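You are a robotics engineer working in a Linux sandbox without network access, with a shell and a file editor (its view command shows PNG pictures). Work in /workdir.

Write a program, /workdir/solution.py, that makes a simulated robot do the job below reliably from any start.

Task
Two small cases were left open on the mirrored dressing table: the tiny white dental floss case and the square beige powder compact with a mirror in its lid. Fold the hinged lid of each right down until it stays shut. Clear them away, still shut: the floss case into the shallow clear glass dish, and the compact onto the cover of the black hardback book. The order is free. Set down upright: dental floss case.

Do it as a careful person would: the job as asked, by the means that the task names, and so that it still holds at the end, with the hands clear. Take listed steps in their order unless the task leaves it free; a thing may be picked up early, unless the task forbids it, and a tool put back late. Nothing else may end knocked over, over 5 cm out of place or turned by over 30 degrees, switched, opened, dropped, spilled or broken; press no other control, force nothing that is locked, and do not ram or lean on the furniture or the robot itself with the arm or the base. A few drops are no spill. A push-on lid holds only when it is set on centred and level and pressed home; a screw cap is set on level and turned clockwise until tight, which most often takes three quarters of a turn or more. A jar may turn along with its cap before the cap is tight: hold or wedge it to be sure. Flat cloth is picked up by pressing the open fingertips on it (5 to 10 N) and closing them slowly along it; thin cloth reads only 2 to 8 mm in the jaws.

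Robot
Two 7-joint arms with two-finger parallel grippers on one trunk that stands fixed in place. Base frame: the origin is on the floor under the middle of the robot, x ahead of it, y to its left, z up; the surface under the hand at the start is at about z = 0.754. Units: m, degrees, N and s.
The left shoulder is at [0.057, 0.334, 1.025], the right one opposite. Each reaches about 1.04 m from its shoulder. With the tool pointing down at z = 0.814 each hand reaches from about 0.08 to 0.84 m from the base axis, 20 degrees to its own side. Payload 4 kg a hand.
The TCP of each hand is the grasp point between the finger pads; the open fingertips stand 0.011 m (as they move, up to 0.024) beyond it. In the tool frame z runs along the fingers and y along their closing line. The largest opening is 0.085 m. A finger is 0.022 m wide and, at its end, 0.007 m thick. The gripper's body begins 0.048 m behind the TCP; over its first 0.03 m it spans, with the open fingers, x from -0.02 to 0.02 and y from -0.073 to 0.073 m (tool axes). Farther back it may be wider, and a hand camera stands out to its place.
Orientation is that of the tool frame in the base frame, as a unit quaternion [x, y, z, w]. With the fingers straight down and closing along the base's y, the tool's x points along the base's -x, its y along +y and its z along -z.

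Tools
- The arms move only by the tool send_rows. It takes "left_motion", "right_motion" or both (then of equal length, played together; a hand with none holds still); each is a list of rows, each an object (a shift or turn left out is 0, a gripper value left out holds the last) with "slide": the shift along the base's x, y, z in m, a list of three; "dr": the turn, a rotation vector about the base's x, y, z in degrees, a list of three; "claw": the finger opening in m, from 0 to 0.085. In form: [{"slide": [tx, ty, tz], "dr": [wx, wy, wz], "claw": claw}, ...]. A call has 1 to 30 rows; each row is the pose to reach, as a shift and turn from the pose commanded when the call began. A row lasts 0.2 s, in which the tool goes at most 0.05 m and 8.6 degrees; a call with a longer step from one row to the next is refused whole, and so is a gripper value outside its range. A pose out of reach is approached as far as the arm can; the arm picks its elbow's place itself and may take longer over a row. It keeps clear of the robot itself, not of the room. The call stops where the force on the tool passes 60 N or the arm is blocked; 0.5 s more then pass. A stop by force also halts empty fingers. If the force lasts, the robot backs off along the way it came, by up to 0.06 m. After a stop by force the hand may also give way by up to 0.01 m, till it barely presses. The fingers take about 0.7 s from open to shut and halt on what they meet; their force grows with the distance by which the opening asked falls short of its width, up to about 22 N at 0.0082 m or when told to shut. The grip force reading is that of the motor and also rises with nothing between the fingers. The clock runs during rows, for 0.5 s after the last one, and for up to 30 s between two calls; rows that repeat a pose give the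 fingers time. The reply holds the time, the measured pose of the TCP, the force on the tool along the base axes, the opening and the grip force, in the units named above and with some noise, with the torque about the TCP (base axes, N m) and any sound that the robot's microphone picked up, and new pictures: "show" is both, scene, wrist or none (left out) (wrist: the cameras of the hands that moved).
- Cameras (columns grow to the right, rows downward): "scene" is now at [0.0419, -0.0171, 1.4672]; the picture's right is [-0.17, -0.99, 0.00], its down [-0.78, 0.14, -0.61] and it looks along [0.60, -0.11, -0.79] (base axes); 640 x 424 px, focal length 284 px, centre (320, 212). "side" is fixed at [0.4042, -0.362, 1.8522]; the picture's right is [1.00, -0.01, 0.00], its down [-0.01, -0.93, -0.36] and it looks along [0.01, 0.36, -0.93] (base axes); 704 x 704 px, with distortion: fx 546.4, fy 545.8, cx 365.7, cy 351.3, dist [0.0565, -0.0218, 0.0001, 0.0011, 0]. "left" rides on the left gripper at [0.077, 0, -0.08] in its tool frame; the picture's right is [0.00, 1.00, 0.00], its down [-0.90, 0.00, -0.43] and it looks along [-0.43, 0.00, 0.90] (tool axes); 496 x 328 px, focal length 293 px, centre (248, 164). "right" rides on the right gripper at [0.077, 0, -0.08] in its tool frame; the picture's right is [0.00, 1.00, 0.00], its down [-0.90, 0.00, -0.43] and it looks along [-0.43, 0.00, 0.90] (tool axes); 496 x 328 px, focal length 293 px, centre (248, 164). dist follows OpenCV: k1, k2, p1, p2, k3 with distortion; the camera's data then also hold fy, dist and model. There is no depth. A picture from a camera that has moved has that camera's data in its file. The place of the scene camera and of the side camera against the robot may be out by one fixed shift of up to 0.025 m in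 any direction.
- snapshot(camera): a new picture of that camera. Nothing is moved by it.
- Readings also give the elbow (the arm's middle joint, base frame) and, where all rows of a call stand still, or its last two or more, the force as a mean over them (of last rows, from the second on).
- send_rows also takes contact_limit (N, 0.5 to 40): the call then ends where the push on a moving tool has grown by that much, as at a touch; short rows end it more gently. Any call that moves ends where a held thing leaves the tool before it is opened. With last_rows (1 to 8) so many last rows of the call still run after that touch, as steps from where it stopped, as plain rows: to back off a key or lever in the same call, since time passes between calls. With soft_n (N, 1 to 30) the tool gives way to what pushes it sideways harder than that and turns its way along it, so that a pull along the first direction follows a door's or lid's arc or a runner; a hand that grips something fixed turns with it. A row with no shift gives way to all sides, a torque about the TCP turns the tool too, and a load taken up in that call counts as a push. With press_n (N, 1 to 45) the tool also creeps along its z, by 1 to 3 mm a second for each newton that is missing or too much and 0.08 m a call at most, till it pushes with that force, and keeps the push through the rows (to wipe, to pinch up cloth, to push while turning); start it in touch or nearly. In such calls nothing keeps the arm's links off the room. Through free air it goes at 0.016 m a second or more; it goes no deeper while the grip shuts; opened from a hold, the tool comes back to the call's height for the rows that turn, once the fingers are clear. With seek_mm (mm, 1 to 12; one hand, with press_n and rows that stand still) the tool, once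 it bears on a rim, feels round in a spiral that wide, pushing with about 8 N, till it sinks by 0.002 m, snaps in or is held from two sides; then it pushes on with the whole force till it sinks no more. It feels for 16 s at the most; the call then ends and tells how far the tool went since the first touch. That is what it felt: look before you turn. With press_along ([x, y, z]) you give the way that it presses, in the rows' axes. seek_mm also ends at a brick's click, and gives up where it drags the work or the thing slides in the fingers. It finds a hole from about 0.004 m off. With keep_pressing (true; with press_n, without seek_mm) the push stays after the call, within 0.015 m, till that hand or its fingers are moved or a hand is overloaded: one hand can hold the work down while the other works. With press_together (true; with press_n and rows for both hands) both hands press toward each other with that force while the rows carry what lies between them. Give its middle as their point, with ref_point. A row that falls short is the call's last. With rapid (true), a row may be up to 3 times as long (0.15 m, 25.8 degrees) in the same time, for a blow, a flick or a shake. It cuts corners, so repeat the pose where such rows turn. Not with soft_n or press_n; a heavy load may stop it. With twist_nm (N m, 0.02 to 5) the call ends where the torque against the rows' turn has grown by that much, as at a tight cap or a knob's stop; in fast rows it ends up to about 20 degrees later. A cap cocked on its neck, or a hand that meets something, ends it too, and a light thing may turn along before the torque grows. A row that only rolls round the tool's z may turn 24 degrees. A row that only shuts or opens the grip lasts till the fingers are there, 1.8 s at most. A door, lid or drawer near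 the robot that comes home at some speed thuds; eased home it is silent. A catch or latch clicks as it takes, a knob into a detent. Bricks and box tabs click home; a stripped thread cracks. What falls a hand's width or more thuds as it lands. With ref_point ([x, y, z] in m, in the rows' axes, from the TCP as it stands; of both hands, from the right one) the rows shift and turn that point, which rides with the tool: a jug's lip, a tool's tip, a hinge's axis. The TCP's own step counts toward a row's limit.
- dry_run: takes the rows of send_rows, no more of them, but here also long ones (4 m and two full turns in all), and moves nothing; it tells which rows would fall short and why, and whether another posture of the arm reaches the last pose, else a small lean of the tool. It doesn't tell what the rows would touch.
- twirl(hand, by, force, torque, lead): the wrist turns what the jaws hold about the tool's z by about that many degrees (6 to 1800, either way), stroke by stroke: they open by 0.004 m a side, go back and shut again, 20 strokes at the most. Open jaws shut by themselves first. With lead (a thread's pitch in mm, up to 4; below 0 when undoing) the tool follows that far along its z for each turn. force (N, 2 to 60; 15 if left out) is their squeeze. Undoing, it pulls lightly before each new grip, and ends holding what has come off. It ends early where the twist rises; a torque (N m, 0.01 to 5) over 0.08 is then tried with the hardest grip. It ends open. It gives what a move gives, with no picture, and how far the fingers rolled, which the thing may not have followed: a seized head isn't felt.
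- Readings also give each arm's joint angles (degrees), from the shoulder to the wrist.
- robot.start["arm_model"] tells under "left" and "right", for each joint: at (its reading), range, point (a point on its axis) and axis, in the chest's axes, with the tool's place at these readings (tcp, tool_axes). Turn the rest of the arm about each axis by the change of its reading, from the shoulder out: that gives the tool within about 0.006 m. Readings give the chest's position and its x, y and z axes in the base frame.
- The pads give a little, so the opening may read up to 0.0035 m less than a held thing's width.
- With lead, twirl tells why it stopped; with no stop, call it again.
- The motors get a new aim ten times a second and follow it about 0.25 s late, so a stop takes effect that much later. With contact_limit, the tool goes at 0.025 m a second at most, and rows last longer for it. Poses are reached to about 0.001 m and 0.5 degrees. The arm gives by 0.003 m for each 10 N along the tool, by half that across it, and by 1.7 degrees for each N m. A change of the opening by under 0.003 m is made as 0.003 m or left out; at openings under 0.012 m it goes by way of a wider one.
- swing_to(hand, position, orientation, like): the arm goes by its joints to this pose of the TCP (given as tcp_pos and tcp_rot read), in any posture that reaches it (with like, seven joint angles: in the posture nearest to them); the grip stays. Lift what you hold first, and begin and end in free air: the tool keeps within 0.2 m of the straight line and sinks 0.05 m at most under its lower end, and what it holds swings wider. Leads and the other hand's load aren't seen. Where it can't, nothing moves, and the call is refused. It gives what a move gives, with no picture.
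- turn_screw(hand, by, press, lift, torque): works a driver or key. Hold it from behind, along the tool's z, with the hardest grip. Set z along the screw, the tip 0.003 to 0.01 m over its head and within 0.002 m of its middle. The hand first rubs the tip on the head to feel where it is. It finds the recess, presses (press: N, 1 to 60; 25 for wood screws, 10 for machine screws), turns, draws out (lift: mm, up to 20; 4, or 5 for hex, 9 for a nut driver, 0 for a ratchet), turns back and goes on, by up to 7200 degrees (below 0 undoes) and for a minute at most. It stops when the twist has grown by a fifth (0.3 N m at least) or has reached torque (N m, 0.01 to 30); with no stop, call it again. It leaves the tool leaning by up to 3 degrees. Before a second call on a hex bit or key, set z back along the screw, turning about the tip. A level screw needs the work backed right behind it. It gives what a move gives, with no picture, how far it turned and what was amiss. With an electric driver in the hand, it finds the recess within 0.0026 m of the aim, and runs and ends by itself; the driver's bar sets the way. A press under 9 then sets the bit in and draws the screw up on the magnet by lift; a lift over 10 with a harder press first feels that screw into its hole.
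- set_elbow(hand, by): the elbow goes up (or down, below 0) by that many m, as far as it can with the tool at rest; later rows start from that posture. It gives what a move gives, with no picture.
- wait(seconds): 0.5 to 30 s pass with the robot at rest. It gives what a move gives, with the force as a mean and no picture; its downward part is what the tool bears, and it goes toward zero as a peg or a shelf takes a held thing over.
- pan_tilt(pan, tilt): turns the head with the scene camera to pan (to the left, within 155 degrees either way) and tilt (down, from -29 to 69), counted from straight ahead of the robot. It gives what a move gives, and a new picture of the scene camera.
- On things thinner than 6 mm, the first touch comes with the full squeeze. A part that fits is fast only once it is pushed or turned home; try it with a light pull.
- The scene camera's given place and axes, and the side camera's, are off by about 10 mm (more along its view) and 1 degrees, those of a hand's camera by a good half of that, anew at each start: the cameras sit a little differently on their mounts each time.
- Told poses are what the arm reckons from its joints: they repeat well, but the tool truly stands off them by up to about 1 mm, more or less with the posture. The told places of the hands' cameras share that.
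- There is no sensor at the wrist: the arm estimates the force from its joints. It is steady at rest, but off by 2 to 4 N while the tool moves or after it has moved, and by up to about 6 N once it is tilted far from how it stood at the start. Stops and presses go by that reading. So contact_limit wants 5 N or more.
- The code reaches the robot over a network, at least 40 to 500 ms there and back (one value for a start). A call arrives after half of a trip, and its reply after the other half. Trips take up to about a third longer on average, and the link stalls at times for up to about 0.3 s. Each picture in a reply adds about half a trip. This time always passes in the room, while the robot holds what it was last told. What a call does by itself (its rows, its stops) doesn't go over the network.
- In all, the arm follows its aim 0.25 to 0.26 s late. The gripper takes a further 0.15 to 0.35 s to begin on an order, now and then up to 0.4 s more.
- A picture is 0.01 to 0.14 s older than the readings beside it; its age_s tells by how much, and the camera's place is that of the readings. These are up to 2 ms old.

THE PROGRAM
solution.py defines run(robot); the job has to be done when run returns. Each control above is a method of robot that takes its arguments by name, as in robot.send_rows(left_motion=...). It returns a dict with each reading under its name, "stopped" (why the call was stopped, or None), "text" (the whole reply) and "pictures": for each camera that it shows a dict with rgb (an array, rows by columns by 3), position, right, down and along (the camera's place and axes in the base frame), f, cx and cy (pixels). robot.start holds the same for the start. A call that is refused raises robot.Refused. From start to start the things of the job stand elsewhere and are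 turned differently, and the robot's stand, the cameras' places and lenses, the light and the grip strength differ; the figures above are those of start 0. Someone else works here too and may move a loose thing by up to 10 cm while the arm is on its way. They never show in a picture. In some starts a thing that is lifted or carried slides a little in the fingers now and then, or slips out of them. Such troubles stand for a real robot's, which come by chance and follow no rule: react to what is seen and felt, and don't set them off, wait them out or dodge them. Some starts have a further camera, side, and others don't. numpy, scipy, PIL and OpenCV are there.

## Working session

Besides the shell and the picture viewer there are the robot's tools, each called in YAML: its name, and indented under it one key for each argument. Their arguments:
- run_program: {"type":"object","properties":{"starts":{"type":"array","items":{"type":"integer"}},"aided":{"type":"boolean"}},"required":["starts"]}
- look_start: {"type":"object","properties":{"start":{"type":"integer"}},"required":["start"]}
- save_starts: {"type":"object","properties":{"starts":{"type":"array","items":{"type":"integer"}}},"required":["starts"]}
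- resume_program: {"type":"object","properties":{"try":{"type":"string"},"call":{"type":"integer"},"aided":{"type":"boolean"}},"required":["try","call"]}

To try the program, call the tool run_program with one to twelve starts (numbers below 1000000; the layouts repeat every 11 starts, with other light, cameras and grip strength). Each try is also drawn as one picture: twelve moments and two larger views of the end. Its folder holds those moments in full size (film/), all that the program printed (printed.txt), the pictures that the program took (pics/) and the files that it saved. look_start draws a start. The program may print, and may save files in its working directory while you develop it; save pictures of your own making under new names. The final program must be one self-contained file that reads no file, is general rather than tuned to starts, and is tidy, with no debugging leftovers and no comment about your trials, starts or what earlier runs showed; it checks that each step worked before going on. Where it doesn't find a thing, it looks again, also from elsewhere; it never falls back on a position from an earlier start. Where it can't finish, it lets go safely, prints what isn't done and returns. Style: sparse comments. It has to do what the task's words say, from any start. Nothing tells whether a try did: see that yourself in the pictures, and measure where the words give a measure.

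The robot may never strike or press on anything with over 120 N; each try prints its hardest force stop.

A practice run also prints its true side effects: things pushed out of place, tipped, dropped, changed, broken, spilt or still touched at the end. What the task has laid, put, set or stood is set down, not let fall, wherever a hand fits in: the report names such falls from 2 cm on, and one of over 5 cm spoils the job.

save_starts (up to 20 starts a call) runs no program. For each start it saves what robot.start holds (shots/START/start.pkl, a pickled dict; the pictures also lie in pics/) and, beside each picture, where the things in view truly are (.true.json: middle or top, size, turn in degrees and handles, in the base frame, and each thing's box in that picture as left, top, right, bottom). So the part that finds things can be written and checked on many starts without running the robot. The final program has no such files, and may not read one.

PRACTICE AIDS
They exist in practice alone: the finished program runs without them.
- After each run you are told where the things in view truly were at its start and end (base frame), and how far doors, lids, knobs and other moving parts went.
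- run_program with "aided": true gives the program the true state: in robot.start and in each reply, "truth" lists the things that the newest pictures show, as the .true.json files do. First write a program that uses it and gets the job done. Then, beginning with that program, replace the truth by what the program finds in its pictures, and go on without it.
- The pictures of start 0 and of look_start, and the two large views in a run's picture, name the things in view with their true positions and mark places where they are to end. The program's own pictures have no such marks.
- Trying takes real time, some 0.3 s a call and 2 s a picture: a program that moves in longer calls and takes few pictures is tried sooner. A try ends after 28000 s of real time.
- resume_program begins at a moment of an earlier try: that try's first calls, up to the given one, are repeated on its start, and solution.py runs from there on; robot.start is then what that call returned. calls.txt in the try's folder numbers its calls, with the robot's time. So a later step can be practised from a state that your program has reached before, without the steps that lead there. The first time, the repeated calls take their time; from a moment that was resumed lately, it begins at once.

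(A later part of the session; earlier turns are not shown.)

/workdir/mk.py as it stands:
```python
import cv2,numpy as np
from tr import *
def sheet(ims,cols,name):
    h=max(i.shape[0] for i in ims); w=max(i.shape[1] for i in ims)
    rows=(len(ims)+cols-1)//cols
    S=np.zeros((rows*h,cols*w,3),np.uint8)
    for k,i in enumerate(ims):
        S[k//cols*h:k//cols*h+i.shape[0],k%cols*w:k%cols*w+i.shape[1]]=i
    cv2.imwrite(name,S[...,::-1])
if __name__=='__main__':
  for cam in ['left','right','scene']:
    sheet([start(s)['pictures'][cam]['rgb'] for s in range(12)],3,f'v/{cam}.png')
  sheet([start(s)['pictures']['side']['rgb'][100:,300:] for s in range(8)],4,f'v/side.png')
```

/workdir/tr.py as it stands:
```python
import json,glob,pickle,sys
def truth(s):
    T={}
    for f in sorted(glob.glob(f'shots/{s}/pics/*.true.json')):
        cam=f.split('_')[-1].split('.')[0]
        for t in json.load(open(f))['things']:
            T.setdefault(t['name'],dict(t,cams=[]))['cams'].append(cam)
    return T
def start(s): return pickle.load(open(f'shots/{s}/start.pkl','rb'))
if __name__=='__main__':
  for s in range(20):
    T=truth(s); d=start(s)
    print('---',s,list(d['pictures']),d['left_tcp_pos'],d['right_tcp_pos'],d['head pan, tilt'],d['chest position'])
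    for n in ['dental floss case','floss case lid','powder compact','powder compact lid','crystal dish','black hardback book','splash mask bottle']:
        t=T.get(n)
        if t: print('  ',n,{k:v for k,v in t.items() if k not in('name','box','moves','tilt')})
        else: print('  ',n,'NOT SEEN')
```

View /workdir/v/left.png

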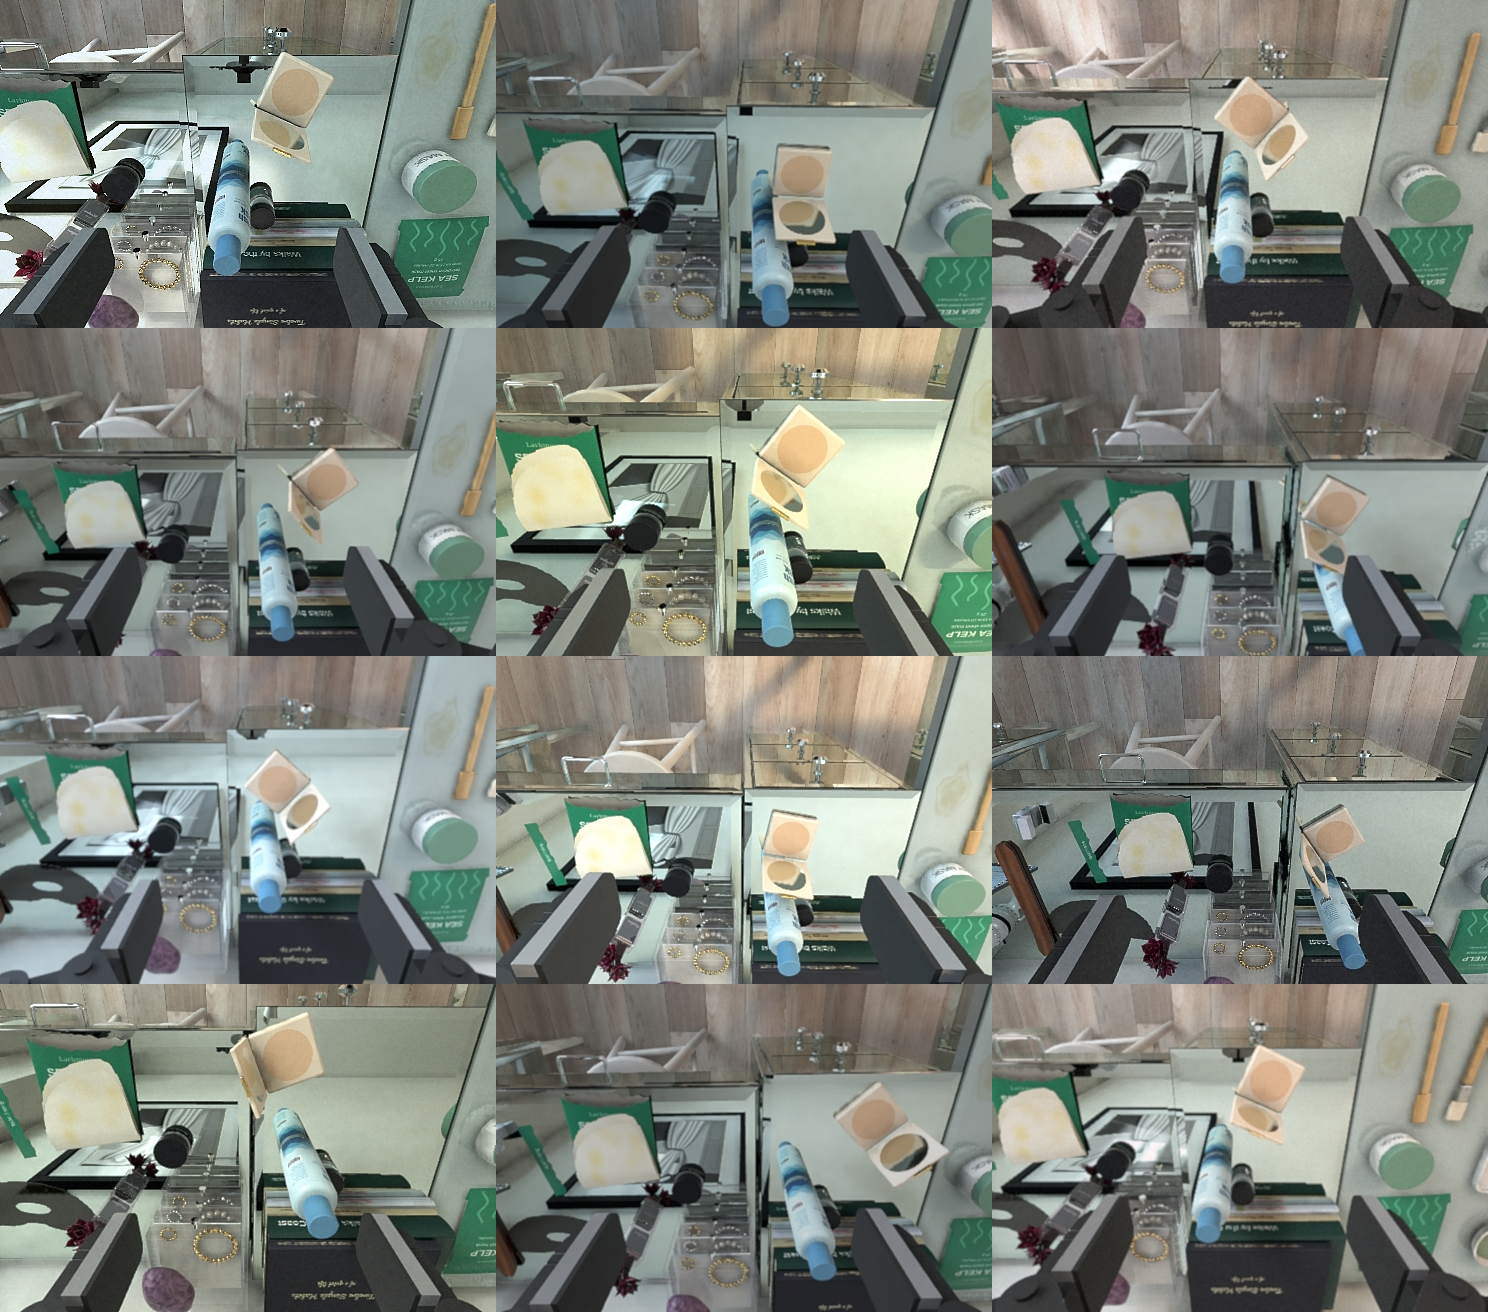

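View /workdir/v/right.png

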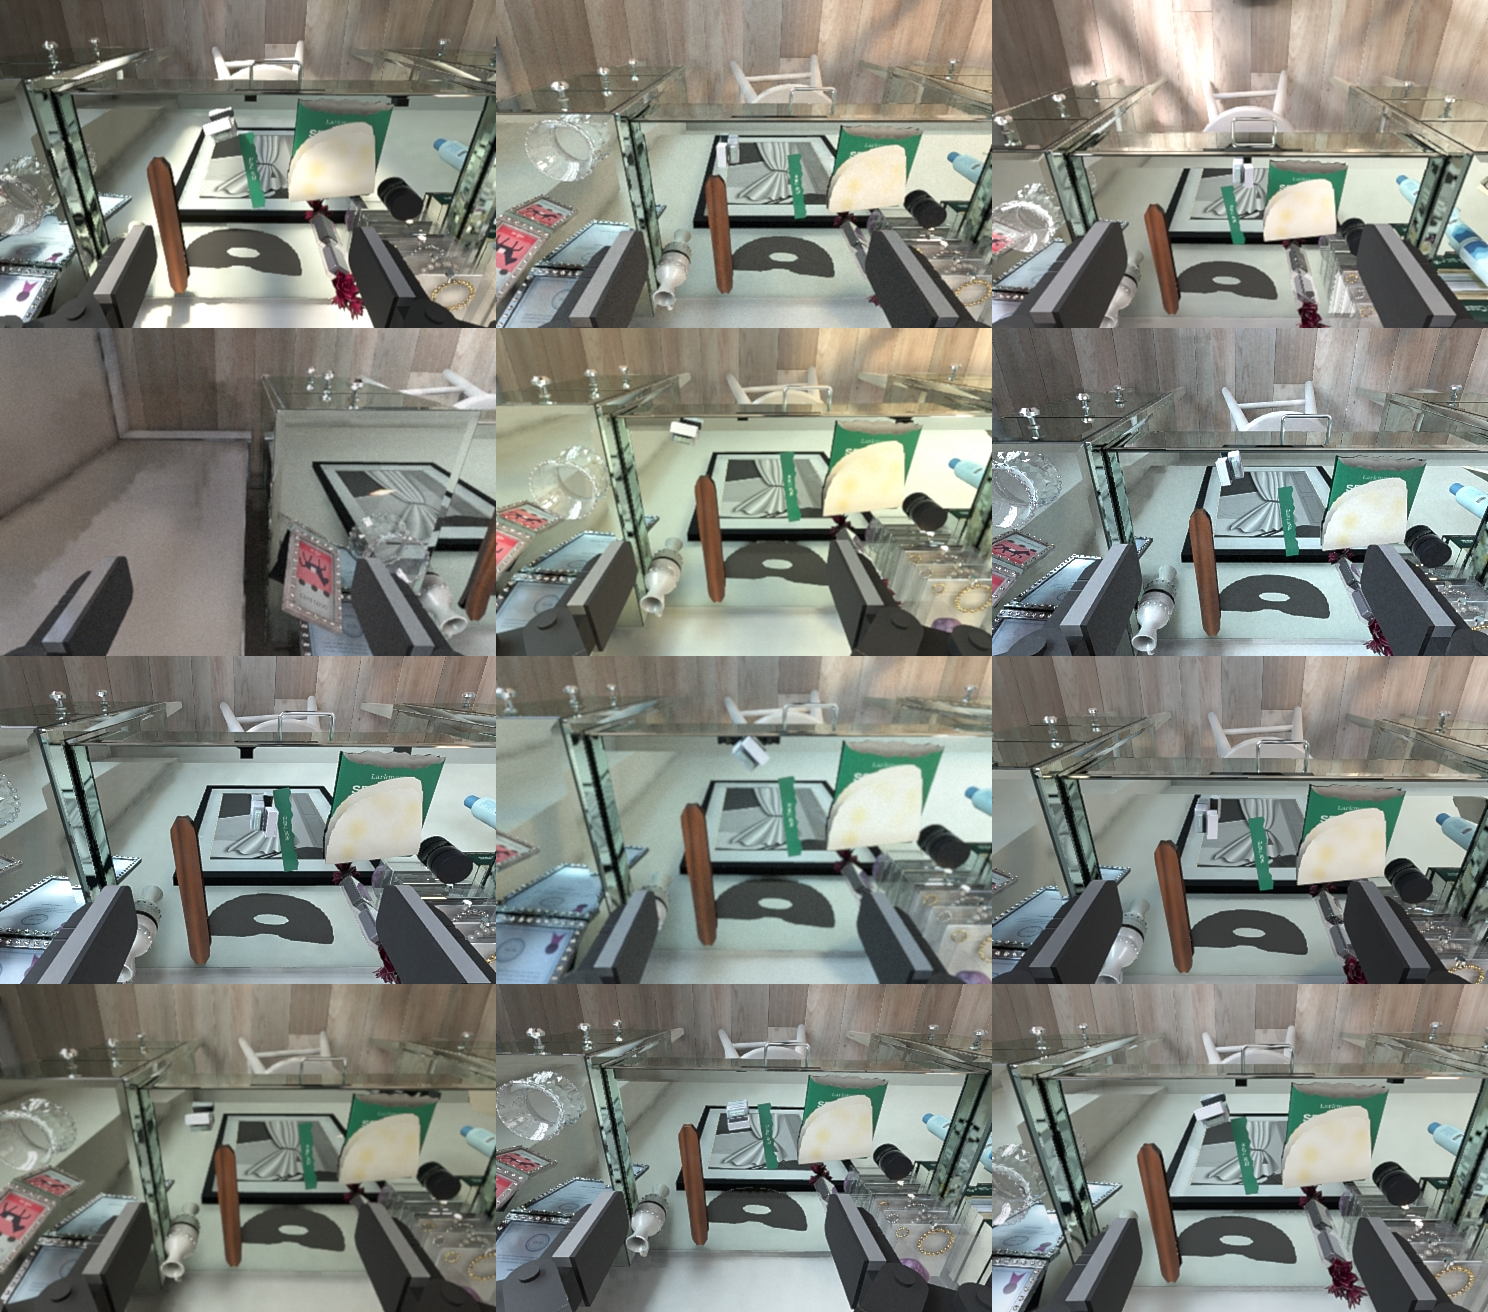

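View /workdir/v/side.png

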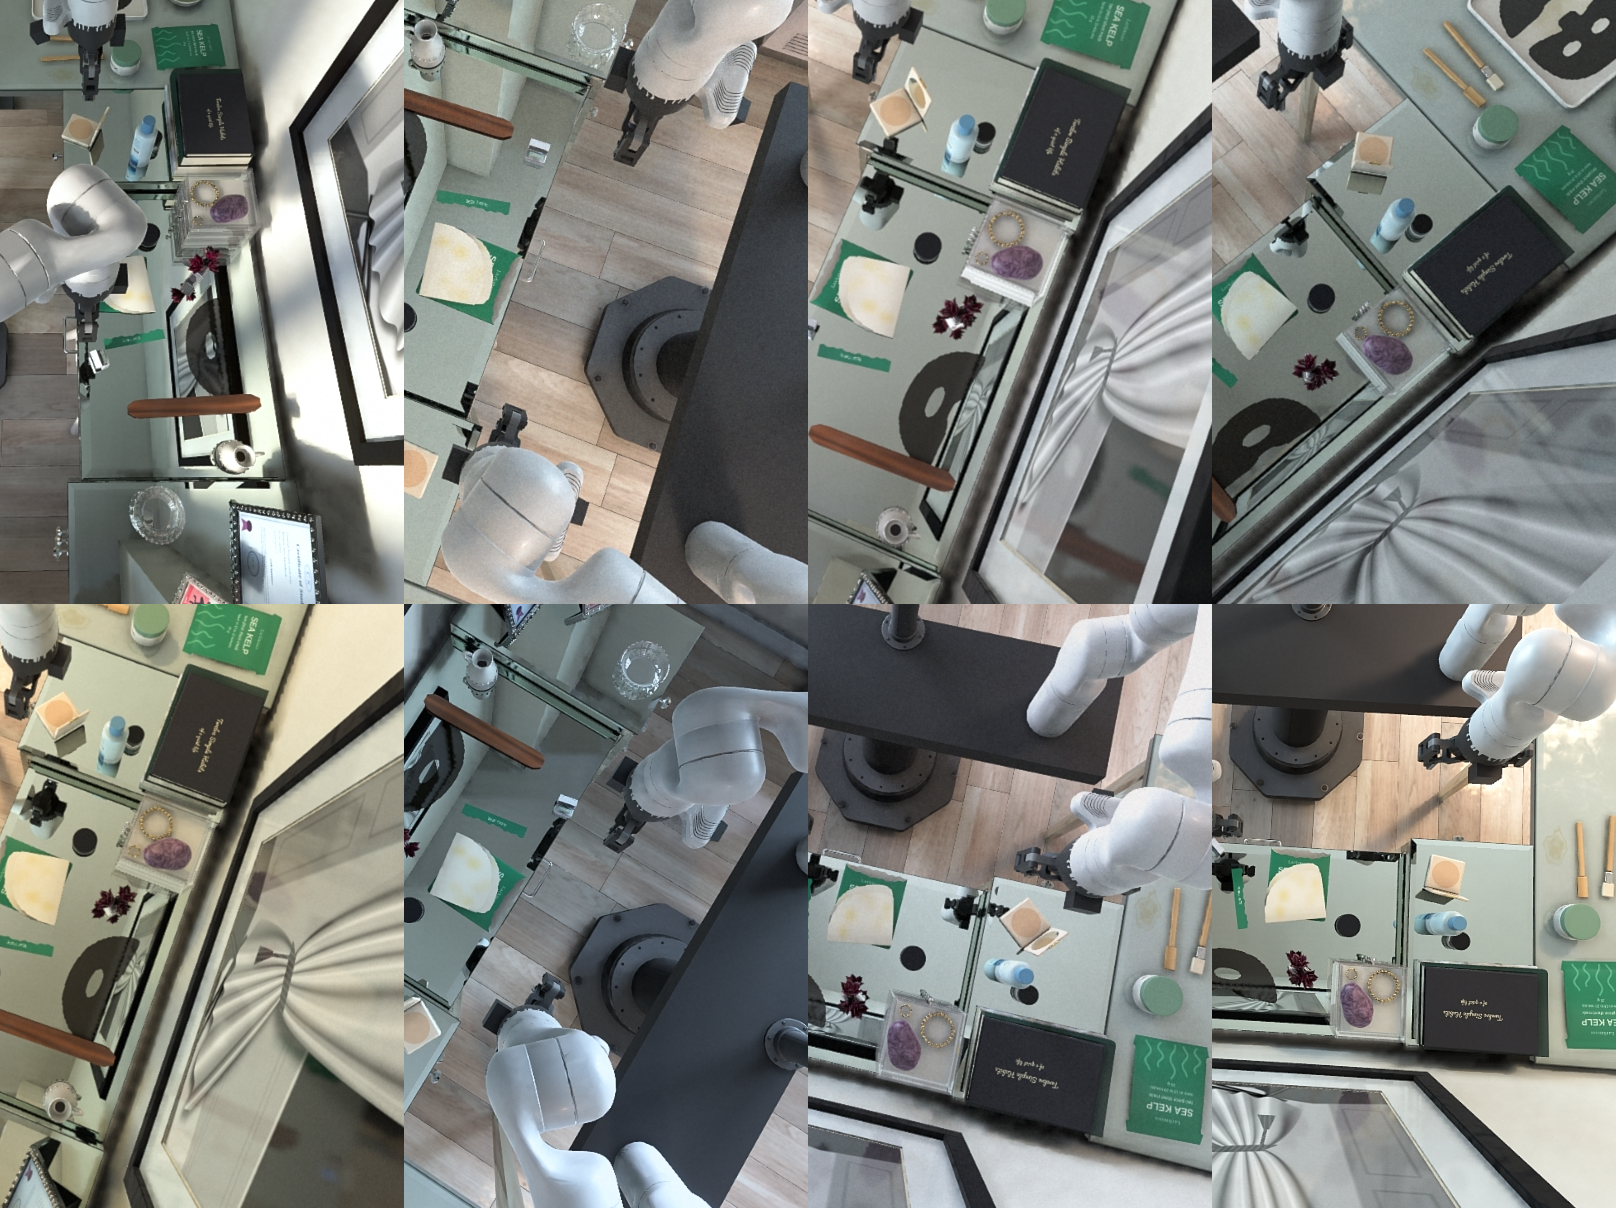

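```bash
cd /workdir; python3 -c "
from tr import *
A={}
for s in range(11):
    T=truth(s); b=T['black hardback book']['centre']; o=(b[0]-.736,b[1]-.339)
    for n,t in T.items():
        c=t['centre']; A.setdefault(n,[]).append((s,round(c[0]-o[0],3),round(c[1]-o[1],3),c[2],t.get('size')))
for n,v in A.items():
    print(n,v[0][3:],[(a[1],a[2]) for a in v])
"
```

```text
floss case lid (0.781, None) [(0.475, -0.16), (0.483, -0.237), (0.46, -0.088), (0.508, -0.146), (0.45, -0.27), (0.459, -0.212), (0.528, -0.138), (0.454, -0.165), (0.493, -0.181), (0.477, -0.286), (0.521, -0.164)]
powder compact lid (0.845, None) [(0.495, 0.336), (0.542, 0.318), (0.485, 0.335), (0.485, 0.315), (0.501, 0.289), (0.517, 0.256), (0.518, 0.327), (0.529, 0.285), (0.519, 0.248), (0.48, 0.22), (0.504, 0.394)]
dental floss case (0.767, [0.034, 0.015, 0.027]) [(0.491, -0.154), (0.483, -0.22), (0.46, -0.105), (0.515, -0.161), (0.467, -0.274), (0.456, -0.195), (0.527, -0.155), (0.466, -0.177), (0.492, -0.198), (0.494, -0.285), (0.504, -0.167)]
crystal dish (0.816, [0.088, 0.086, 0.031]) [(0.57, -0.428), (0.458, -0.444), (0.526, -0.426), (0.612, -0.448), (0.523, -0.429), (0.473, -0.482), (0.498, -0.487), (0.454, -0.557), (0.451, -0.501), (0.496, -0.521), (0.489, -0.455)]
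powder compact (0.805, [0.068, 0.068, 0.011]) [(0.456, 0.354), (0.499, 0.32), (0.458, 0.302), (0.457, 0.348), (0.466, 0.314), (0.479, 0.275), (0.49, 0.295), (0.487, 0.293), (0.495, 0.283), (0.465, 0.26), (0.473, 0.365)]
black hardback book (0.878, [0.139, 0.2, 0.013]) [(0.736, 0.339), (0.736, 0.339), (0.736, 0.339), (0.736, 0.339), (0.736, 0.339), (0.736, 0.339), (0.736, 0.339), (0.736, 0.339), (0.736, 0.339), (0.736, 0.339), (0.736, 0.339)]
bottle cap (0.932, [0.025, 0.025, 0.03]) [(0.585, 0.28), (0.585, 0.28), (0.585, 0.28), (0.585, 0.28), (0.585, 0.28), (0.585, 0.28), (0.585, 0.279), (0.585, 0.28), (0.585, 0.279), (0.585, 0.28), (0.585, 0.28)]
splash mask bottle (0.867, [0.044, 0.044, 0.134]) [(0.585, 0.28), (0.585, 0.28), (0.585, 0.28), (0.585, 0.28), (0.585, 0.28), (0.585, 0.28), (0.585, 0.279), (0.585, 0.28), (0.585, 0.279), (0.585, 0.28), (0.585, 0.28)]
jar lid (0.829, [0.036, 0.036, 0.012]) [(0.616, 0.318), (0.615, 0.318), (0.615, 0.318), (0.615, 0.318), (0.615, 0.318), (0.598, 0.11), (0.616, 0.317), (0.616, 0.318), (0.599, 0.11), (0.616, 0.318), (0.616, 0.318)]
small glass jar (0.816, [0.036, 0.036, 0.032]) [(0.616, 0.318), (0.615, 0.318), (0.615, 0.318), (0.615, 0.318), (0.616, 0.317), (0.616, 0.318), (0.616, 0.318)]
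torn-off sachet strip (0.754, None) [(0.557, -0.114), (0.556, -0.114), (0.556, -0.114), (0.557, -0.115), (0.557, -0.114), (0.557, -0.115)]
torn mask sachet (0.758, None) [(0.52, 0.005), (0.519, 0.005), (0.52, 0.004), (0.52, 0.005), (0.52, 0.004), (0.52, 0.005)]
used backing paper (0.763, None) [(0.544, 0.001), (0.543, 0.001), (0.544, 0.0), (0.544, 0.001), (0.544, 0.0)]
book cover (0.886, None) [(0.738, 0.339), (0.737, 0.339), (0.737, 0.339), (0.737, 0.339), (0.738, 0.339), (0.738, 0.339)]
flower stopper (0.851, [0.074, 0.061, 0.057]) [(0.691, 0.016), (0.69, 0.016), (0.691, 0.015), (0.691, 0.016), (0.691, 0.015)]
black jar (0.766, [0.047, 0.047, 0.024]) [(0.598, 0.11), (0.598, 0.11), (0.598, 0.11), (0.598, 0.11), (0.599, 0.11)]
gold bead bracelet (0.839, [0.058, 0.061, 0.007]) [(0.708, 0.173), (0.708, 0.173), (0.708, 0.173), (0.708, 0.173), (0.709, 0.173), (0.709, 0.173)]
gold beaded ring (0.837, [0.022, 0.023, 0.004]) [(0.689, 0.112), (0.689, 0.112), (0.689, 0.112), (0.689, 0.112), (0.69, 0.112), (0.69, 0.112)]
green hardback book (0.852, [0.152, 0.222, 0.04]) [(0.735, 0.353)]
clay mask jar (0.821, [0.068, 0.068, 0.043]) [(0.564, 0.54)]
small picture frame (0.856, [0.078, 0.099, 0.112]) [(0.632, -0.573)]
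certificate frame (0.903, [0.161, 0.114, 0.206]) [(0.748, -0.497)]
purple stone (0.888, [0.084, 0.057, 0.039]) [(0.741, 0.117), (0.742, 0.117), (0.742, 0.117)]
wooden incense holder (0.763, [0.253, 0.034, 0.017]) [(0.662, -0.247), (0.662, -0.247), (0.662, -0.247)]
lower mask half (0.755, None) [(0.711, -0.129)]
perfume bottle (0.795, [0.04, 0.026, 0.082]) [(0.694, 0.017)]
dressing table wide drawer (0.662, None) [(0.569, -0.078)]
jewelry box top drawer (0.837, None) [(0.734, 0.15)]
```

look_start:
  start: 3

```text
time_s: 0.0
left_tcp_pos: [0.4257, 0.3379, 1.0909]
left_tcp_rot: [0.0, 1.0, 0.0, -0.001]
left_wrist_force: [0.0, 0.0, 0.0]
left_ft_torque: [0.0, 0.0, 0.0]
left_grip_width: 0.0851
left_gripper_force: 0.1
left_joint angles: [123.9, -46.6, 68.4, 91.7, 44.1, 104.3, 129.7]
left_elbow: [0.2359, 0.575, 1.3178]
right_tcp_pos: [0.4817, -0.5477, 1.0685]
right_tcp_rot: [0.002, 1.0, 0.0, 0.0]
right_wrist_force: [0.0, 0.0, 0.0]
right_ft_torque: [0.0, 0.0, 0.0]
right_grip_width: 0.0851
right_gripper_force: 0.0
right_joint angles: [-1.3, 25.7, 42.8, 74.8, -17.2, 86.0, -137.8]
right_elbow: [0.2462, -0.3409, 1.402]
chest position: [-0.0001, -0.0001, 1.0248]
chest axes: [[1.0, -0.0004, 0.0], [0.0004, 1.0, 0.0], [0.0, 0.0, 1.0]]
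head pan, tilt: [11.3, 46.9]
pictures: runs/002_start3/pics/000_scene.png, runs/002_start3/pics/000_right.png, runs/002_start3/pics/000_left.png, runs/002_start3/pics/000_side.png
```

```bash
cd /workdir; cat > base.py <<'E'
import numpy as np, cv2, pickle
from scipy.spatial.transform import Rotation as Rot
UP=np.array([0,0,1.])
def down(yaw=0., pitch=0., roll=0.):
    R=Rot.from_euler('z',yaw,degrees=True)*Rot.from_euler('y',pitch,degrees=True)*Rot.from_euler('x',roll,degrees=True)*Rot.from_quat([0,1,0,0])
    return R
class Arm:
    def __init__(s,robot,name,shared):
        s.robot=robot; s.name=name; s.sh=shared
        s.p=np.array(robot.start[name+'_tcp_pos']); s.R=Rot.from_quat(robot.start[name+'_tcp_rot'])
    def rows(s,poses,claw=None):
        out=[]
        for p,R in poses:
            r={'slide':[float(v) for v in p-s.p],'dr':[float(v) for v in (R*s.R.inv()).as_rotvec(degrees=True)]}
            if claw is not None: r['claw']=claw
            out.append(r)
        return out
    def play(s,poses,claw=None,**kw):
        r=s.robot.send_rows(**{s.name+'_motion':s.rows(poses,claw)},**kw)
        s.sh['r']=r
        s.p,s.R=poses[-1]
        if r['stopped']:
            print('STOP',r['stopped'])
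            s.p=np.array(r[s.name+'_tcp_pos']); s.R=Rot.from_quat(r[s.name+'_tcp_rot'])
        return r
    def go(s,p=None,R=None,claw=None,step=0.045,hold=0,**kw):
        p=s.p if p is None else np.array(p,float); R=s.R if R is None else R
        rv=(R*s.R.inv()).as_rotvec()
        n=int(max(1,np.ceil(np.linalg.norm(p-s.p)/step),np.ceil(np.degrees(np.linalg.norm(rv))/8)))
        poses=[(s.p+(p-s.p)*k/n,Rot.from_rotvec(rv*k/n)*s.R) for k in range(1,n+1)]+[(p,R)]*hold
        for i in range(0,len(poses),30):
            r=s.play(poses[i:i+30],claw,**kw)
            if r['stopped']: break
        return r
def T(r,name):
    for t in r['truth']:
        if t['name']==name: return t
E
cat > e1.py <<'E'
def run(robot):
    sh={}
    L=Arm(robot,'left',sh); Rr=Arm(robot,'right',sh)
    print(type(robot.start['truth']), robot.start['truth'][:2] if isinstance(robot.start['truth'],list) else robot.start['truth'].keys())
    st=robot.start
    f=np.array(T(st,'dental floss case')['centre']); c=np.array(T(st,'powder compact')['centre']); d=np.array(T(st,'crystal dish')['centre'])
    def look(a,tgt,dist,yaw,pitch):
        R=down(yaw,pitch)
        along=R.apply([-.43,0,.9]); cam=tgt-along*dist
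        p=cam-R.apply([.077,0,-.08])
        r=a.go(p,R,show='wrist',hold=1)
        print(a.name,p.round(3),r[a.name+'_tcp_pos'],r[a.name+'_joint angles'],r['stopped'])
        return r
    r=look(Rr,f,.25,0,0); print(r['text'])
    look(Rr,f,.18,0,0)
    look(Rr,f,.18,45,0)
    look(Rr,f,.18,90,0)
    look(Rr,f,.18,-45,0)
    look(Rr,f,.18,-90,0)
    look(Rr,f,.18,0,-25)
    look(Rr,f,.20,0,25)
    Rr.go(Rr.p+UP*.12)
    look(Rr,d,.28,0,0)
    look(Rr,d,.28,0,20)
    look(Rr,d,.22,0,0)
    look(L,c,.28,0,0)
    look(L,c,.28,0,25)
    look(L,c,.24,-25,0)
    look(L,c,.28,65,0)
    L.go(L.p+UP*.1)
    look(L,np.array([.736,.339,.886]),.3,0,0)
    r=L.go(claw=0,hold=4,show='both');print(r['text'])
E
cat base.py e1.py > solution.py
```

```text
(no output)
```

run_program:
  starts: [0]
  aided: true

```text
start 0: the program ran to its end; ended at 52 s after 19 calls; force stops 0; side effects: none; picture: runs/003_start0/film.png
truly, at the start (base frame, m): floss case lid middle [0.475, -0.16, 0.781], turned to 100.7 degrees (shut 0.0, open 115.0); powder compact lid middle [0.495, 0.336, 0.845], turned to 100.0 degrees (shut 0.0, open 125.0); dental floss case middle [0.491, -0.154, 0.767], turned 109.0 degrees; crystal dish middle [0.57, -0.428, 0.816], turned 104.0 degrees; powder compact middle [0.456, 0.354, 0.805], turned 155.0 degrees; black hardback book middle [0.736, 0.339, 0.878], turned 180.0 degrees; bottle cap middle [0.585, 0.28, 0.932], turned -150.0 degrees; splash mask bottle middle [0.585, 0.28, 0.867], turned -150.0 degrees; jar lid middle [0.616, 0.318, 0.829], turned -90.0 degrees; small glass jar middle [0.616, 0.318, 0.816], turned -90.0 degrees; torn-off sachet strip middle [0.557, -0.114, 0.754], its own corners [[0.604, -0.094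, 0.754], [0.499, -0.112, 0.754], [0.497, -0.135, 0.754], [0.62, -0.113, 0.754]], 100% lying open; torn mask sachet middle [0.52, 0.005, 0.758], its own corners [[0.59, -0.06, 0.757], [0.594, 0.065, 0.757], [0.453, 0.069, 0.76], [0.447, -0.055, 0.759]], 100% lying open; used backing paper middle [0.544, 0.001, 0.763], its own corners [[0.481, 0.043, 0.764], [0.495, 0.045, 0.764], [0.533, -0.051, 0.765], [0.518, -0.053, 0.761]], 58% lying open; book cover middle [0.738, 0.339, 0.886], turned to -0.0 degrees (shut 0.0, open 175.0); flower stopper middle [0.691, 0.016, 0.851], turned -128.0 degrees; jar lid middle [0.565, 0.54, 0.839], turned -90.0 degrees
truly, at the end (base frame, m): floss case lid middle [0.475, -0.16, 0.781], turned to 100.7 degrees (shut 0.0, open 115.0); powder compact lid middle [0.495, 0.336, 0.845], turned to 100.0 degrees (shut 0.0, open 125.0); dental floss case middle [0.491, -0.154, 0.767], turned 109.0 degrees; crystal dish middle [0.57, -0.428, 0.816], turned 104.0 degrees; powder compact middle [0.456, 0.354, 0.805], turned 155.0 degrees; black hardback book middle [0.736, 0.339, 0.878], turned 180.0 degrees; small picture frame middle [0.633, -0.573, 0.856], turned -121.0 degrees; bottle cap middle [0.585, 0.28, 0.932], turned -150.0 degrees; certificate frame middle [0.749, -0.497, 0.903], turned -96.0 degrees; book cover middle [0.738, 0.339, 0.886], turned to -0.0 degrees (shut 0.0, open 175.0); green hardback book middle [0.736, 0.353, 0.852], turned -180.0 degrees; splash mask bottle middle [0.585, 0.28, 0.867], turned -150.0 degrees; small porcelain jug middle [0.73, -0.338, 0.795], turned -172.0 degrees; dressing table top right drawer middle [0.558, -0.497, 0.689], slid to 0.0 (shut 0.0, open 0.273); jar lid middle [0.616, 0.318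, 0.829], turned -90.0 degrees; beige paperback book middle [0.737, 0.354, 0.825], turned 179.0 degrees
truly, parts that move: floss case lid turns from 0 (shut) to 115 (open) degrees: 100.7 at the start, 100.7 to 100.7 on the way, 100.7 at the end; powder compact lid turns from 0 (shut) to 125 (open) degrees: 100 at the start, 100 to 100 on the way, 100 at the end; book cover turns from 0 (shut) to 175 (open) degrees: -0 at the start, -0 to -0 on the way, -0 at the end; dressing table wide drawer slides from 0 (shut) to 257 (open) mm: 0 at the start, 0 to 0 on the way, 0 at the end; dressing table top right drawer slides from 0 (shut) to 273 (open) mm: 0 at the start, 0 to 0 on the way, 0 at the end
0], [0.0, 0.0, 1.0]]
head pan, tilt: [-9.9, 52.3]
right [ 0.491 -0.154  0.849] [0.4908, -0.154, 0.8489] [4.9, 37.3, -26.4, 98.3, 20.7, 49.4, 139.6] None
right [ 0.491 -0.154  0.849] [0.4912, -0.1543, 0.8492] [-5.5, 42.6, -44.4, 97.9, 35.3, 54.5, 172.4] None
right [ 0.491 -0.154  0.849] [0.4907, -0.1551, 0.8493] [-11.8, 93.1, -117.4, 97.6, 89.4, 117.5, 175.6] None
right [ 0.491 -0.154  0.849] [0.4895, -0.1542, 0.849] [-18.0, 71.7, -90.5, 97.6, 71.7, 88.0, 46.2] None
right [ 0.491 -0.154  0.849] [0.4907, -0.1544, 0.8487] [-17.9, 66.9, -84.5, 97.4, 67.5, 82.2, 3.9] None
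right [ 0.456 -0.154  0.841] [0.4551, -0.1545, 0.8413] [-15.5, 64.6, -86.8, 127.3, 95.0, 81.4, 57.1] None
right [ 0.525 -0.154  0.861] [0.5242, -0.1547, 0.8614] [-8.7, 76.7, -83.7, 60.5, 54.8, 106.4, 116.3] None
right [ 0.527 -0.428  0.988] [0.5256, -0.4291, 0.9881] [-50.9, 50.6, -83.0, 82.8, 49.9, 89.3, 141.4] None
right [ 0.588 -0.428  0.992] [0.5871, -0.4288, 0.9929] [-24.4, 60.7, -63.6, 38.9, 48.1, 117.5, 159.0] None
right [ 0.552 -0.428  0.934] [0.5517, -0.4291, 0.934] [-47.2, 53.6, -75.3, 83.1, 51.4, 82.5, 142.2] None
left [0.413 0.354 0.977] [0.4122, 0.3543, 0.9766] [-56.6, 26.7, -73.2, 106.8, 27.7, 67.4, 153.9] None
left [0.489 0.354 0.979] [0.4895, 0.3541, 0.9788] [-27.8, 49.9, -57.1, 68.0, 30.2, 104.6, 155.6] None
left [0.432 0.365 0.941] [0.4318, 0.3649, 0.9406] [-55.5, 40.6, -80.7, 107.3, 42.8, 71.0, 165.8] None
left [0.438 0.315 0.977] [0.4373, 0.315, 0.9765] [-39.7, 23.2, -57.3, 102.8, 21.5, 65.8, 90.5] None
left [0.684 0.339 1.076] [0.6838, 0.3384, 1.0759] [-9.7, 55.9, -60.0, 21.9, 50.3, 111.5, 169.4] None
time_s: 51.8
left_tcp_pos: [0.6837, 0.3386, 1.0758]
left_tcp_rot: [0.0, 1.0, -0.001, 0.0]
left_wrist_force: [-1.2, 0.5, -0.4]
left_mean force: [-1.2, 0.57, -0.49]
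left_ft_torque: [-0.2, -0.19, 0.0]
left_grip_width: 0.0
left_gripper_force: 17.7
left_joint angles: [-9.8, 55.9, -60.0, 21.9, 50.3, 111.5, 169.4]
left_elbow: [0.399, 0.397, 1.2649]
right_tcp_pos: [0.5521, -0.4288, 0.934]
right_tcp_rot: [0.082, 0.997, 0.002, -0.002]
right_wrist_force: [1.8, -0.1, 1.3]
right_mean force: [1.84, -0.16, 1.3]
right_ft_torque: [0.06, 0.14, -0.07]
right_grip_width: 0.0851
right_gripper_force: 0.0
right_joint angles: [-47.1, 53.6, -75.2, 83.0, 51.4, 82.5, 142.3]
right_elbow: [0.2802, -0.5821, 1.2802]
left joints allow a turn about the tool's z of: [0.0, -350.0]
chest position: [-0.0, -0.0001, 1.0248]
chest axes: [[1.0, 0.0, 0.0], [0.0, 1.0, 0.0], [0.0, 0.0, 1.0]]
head pan, tilt: [-9.9, 52.3]
```

```bash
cd /workdir; ls runs/003_start0 runs/003_start0/pics | head -80; head -c 2500 runs/003_start0/printed.txt; cat > sh.py <<'E'
import sys,glob,cv2,numpy as np
from mk import sheet
# usage: sh.py out cols scale files...
out,cols,sc=sys.argv[1],int(sys.argv[2]),float(sys.argv[3])
ims=[]
for f in sys.argv[4:]:
    i=cv2.imread(f); i=cv2.resize(i,None,fx=sc,fy=sc,interpolation=cv2.INTER_CUBIC if sc>1 else cv2.INTER_AREA)
    cv2.putText(i,f.split('/')[-1][:-4],(2,12),0,.45,(0,255,255),1)
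    ims.append(i[...,::-1])
sheet(ims,cols,out)
E
python3 sh.py v/a.png 3 1 runs/003_start0/pics/0*_right.png;python3 sh.py v/b.png 3 1 runs/003_start0/pics/0*_left.png
```

```text
runs/003_start0:
calls.txt
film
film.png
pics
printed.txt
solution.py

runs/003_start0/pics:
000_left.json
000_left.png
000_right.json
000_right.png
000_scene.json
000_scene.png
000_side.json
000_side.png
001_right.json
001_right.png
002_right.json
002_right.png
003_right.json
003_right.png
005_right.json
005_right.png
006_right.json
006_right.png
008_right.json
008_right.png
009_right.json
009_right.png
011_right.json
011_right.png
013_right.json
013_right.png
015_right.json
015_right.png
016_right.json
016_right.png
017_left.json
017_left.png
019_left.json
019_left.png
020_left.json
020_left.png
021_left.json
021_left.png
024_left.json
024_left.png
026_left.json
026_left.png
026_scene.json
026_scene.png
<class 'list'> [{'name': 'floss case lid', 'centre': [0.475, -0.16, 0.781], 'handles': [[0.473, -0.16, 0.789]], 'moves': 'turns', 'axis': [0.33, -0.94, 0.0], 'pivot': [0.484, -0.157, 0.775], 'now': 100.7, 'shut_open': [0.0, 115.0]}, {'name': 'powder compact lid', 'centre': [0.495, 0.336, 0.845], 'handles': [[0.501, 0.333, 0.881]], 'moves': 'turns', 'axis': [0.42, 0.91, 0.0], 'pivot': [0.487, 0.34, 0.811], 'now': 100.0, 'shut_open': [0.0, 125.0]}]
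right [ 0.46  -0.154  0.912] [0.4599, -0.1541, 0.9115] [3.5, 28.9, -29.2, 99.3, 16.4, 56.2, 141.1] None
time_s: 1.8
left_tcp_pos: [0.4597, 0.2905, 1.0736]
left_tcp_rot: [0.0, 1.0, 0.0, 0.001]
left_wrist_force: [-0.2, -0.1, 0.1]
left_ft_torque: [-0.05, 0.04, 0.03]
left_grip_width: 0.0851
left_gripper_force: 0.1
left_joint angles: [-40.5, 26.7, -71.4, 85.6, 25.3, 85.7, 149.2]
left_elbow: [0.193, 0.456, 1.4039]
right_tcp_pos: [0.4599, -0.1541, 0.9115]
right_tcp_rot: [0.001, 1.0, 0.0, -0.001]
right_wrist_force: [-1.4, -0.4, 0.6]
right_ft_torque: [-0.08, -0.34, 0.02]
right_grip_width: 0.0851
right_gripper_force: 0.0
right_joint angles: [3.5, 28.9, -29.2, 99.3, 16.4, 56.2, 141.1]
right_elbow: [0.261, -0.324, 1.3951]
right joints allow a turn about the tool's z of: [360.0, -80.0]
chest position: [-0.0, -0.0001, 1.0248]
chest axes: [[1.0, 0.0, 0.0], [0.0, 1.0, 0.0], [0.0, 0.0, 1.0]]
head pan, tilt: [-9.9, 52.3]
right [ 0.491 -0.154  0.849] [0.4908, -0.154, 0.8489] [4.9, 37.3, -26.4, 98.3, 20.7, 49.4, 139.6] None
right [ 0.491 -0.154  0.849] [0.4912, -0.1543, 0.8492] [-5.5, 42.6, -44.4, 97.9, 35.3, 54.5, 172.4] None
right [ 0.491 -0.154  0.849] [0.4907, -0.1551, 0.8493] [-11.8, 93.1, -117.4, 97.6, 89.4, 117.5, 175.6] None
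right [ 0.491 -0.154  0.849] [0.4895, -0.1542, 0.849] [-18.0, 71.7, -90.5, 97.6, 71.7, 88.0, 46.2] None
right [ 0.491 -0.154  0.849] [0.4907, -0.1544, 0.8487] [-17.9, 66.9, -84.5, 97.4, 67.5, 82.2, 3.9] None
right [ 0.456 -0.154  0.841] [0.4551, -0.1545, 0.8413] [-15.5, 64.6, -86.8, 127.3, 95.0, 81.4, 57.1] None
right [ 0.525 -0.154  0.861] [0.5242, -0.1547, 0.8614] [-8.7, 76.7, -83.7, 60.5, 54.8, 106.4, 116.3] None
right [ 0.527 -0.428  0.988] [0.5256, -0.4291, 0.9881] [-50.9, 50.6, -83.0, 82.8, 49.9, 89.3, 141.4] None
right [ 0.588 -0.428  0.992] [0.5871, -0.4288, 0.9929] [-24.4, 60.7, -63.6, 38.9, 48.1, 117.5, 159.0] None
right [ 0.552 -0.428  0.934] [0.5517, -0.4291, 0.934] [-47.2, 53.6, -75.3, 83.1, 51.4, 82.5, 142.2] None
left [0.413 0.354 0.977] [0.4122, 0.3543, 0.9766] [-56.6, 26.7, -73.2, 106.8, 
```

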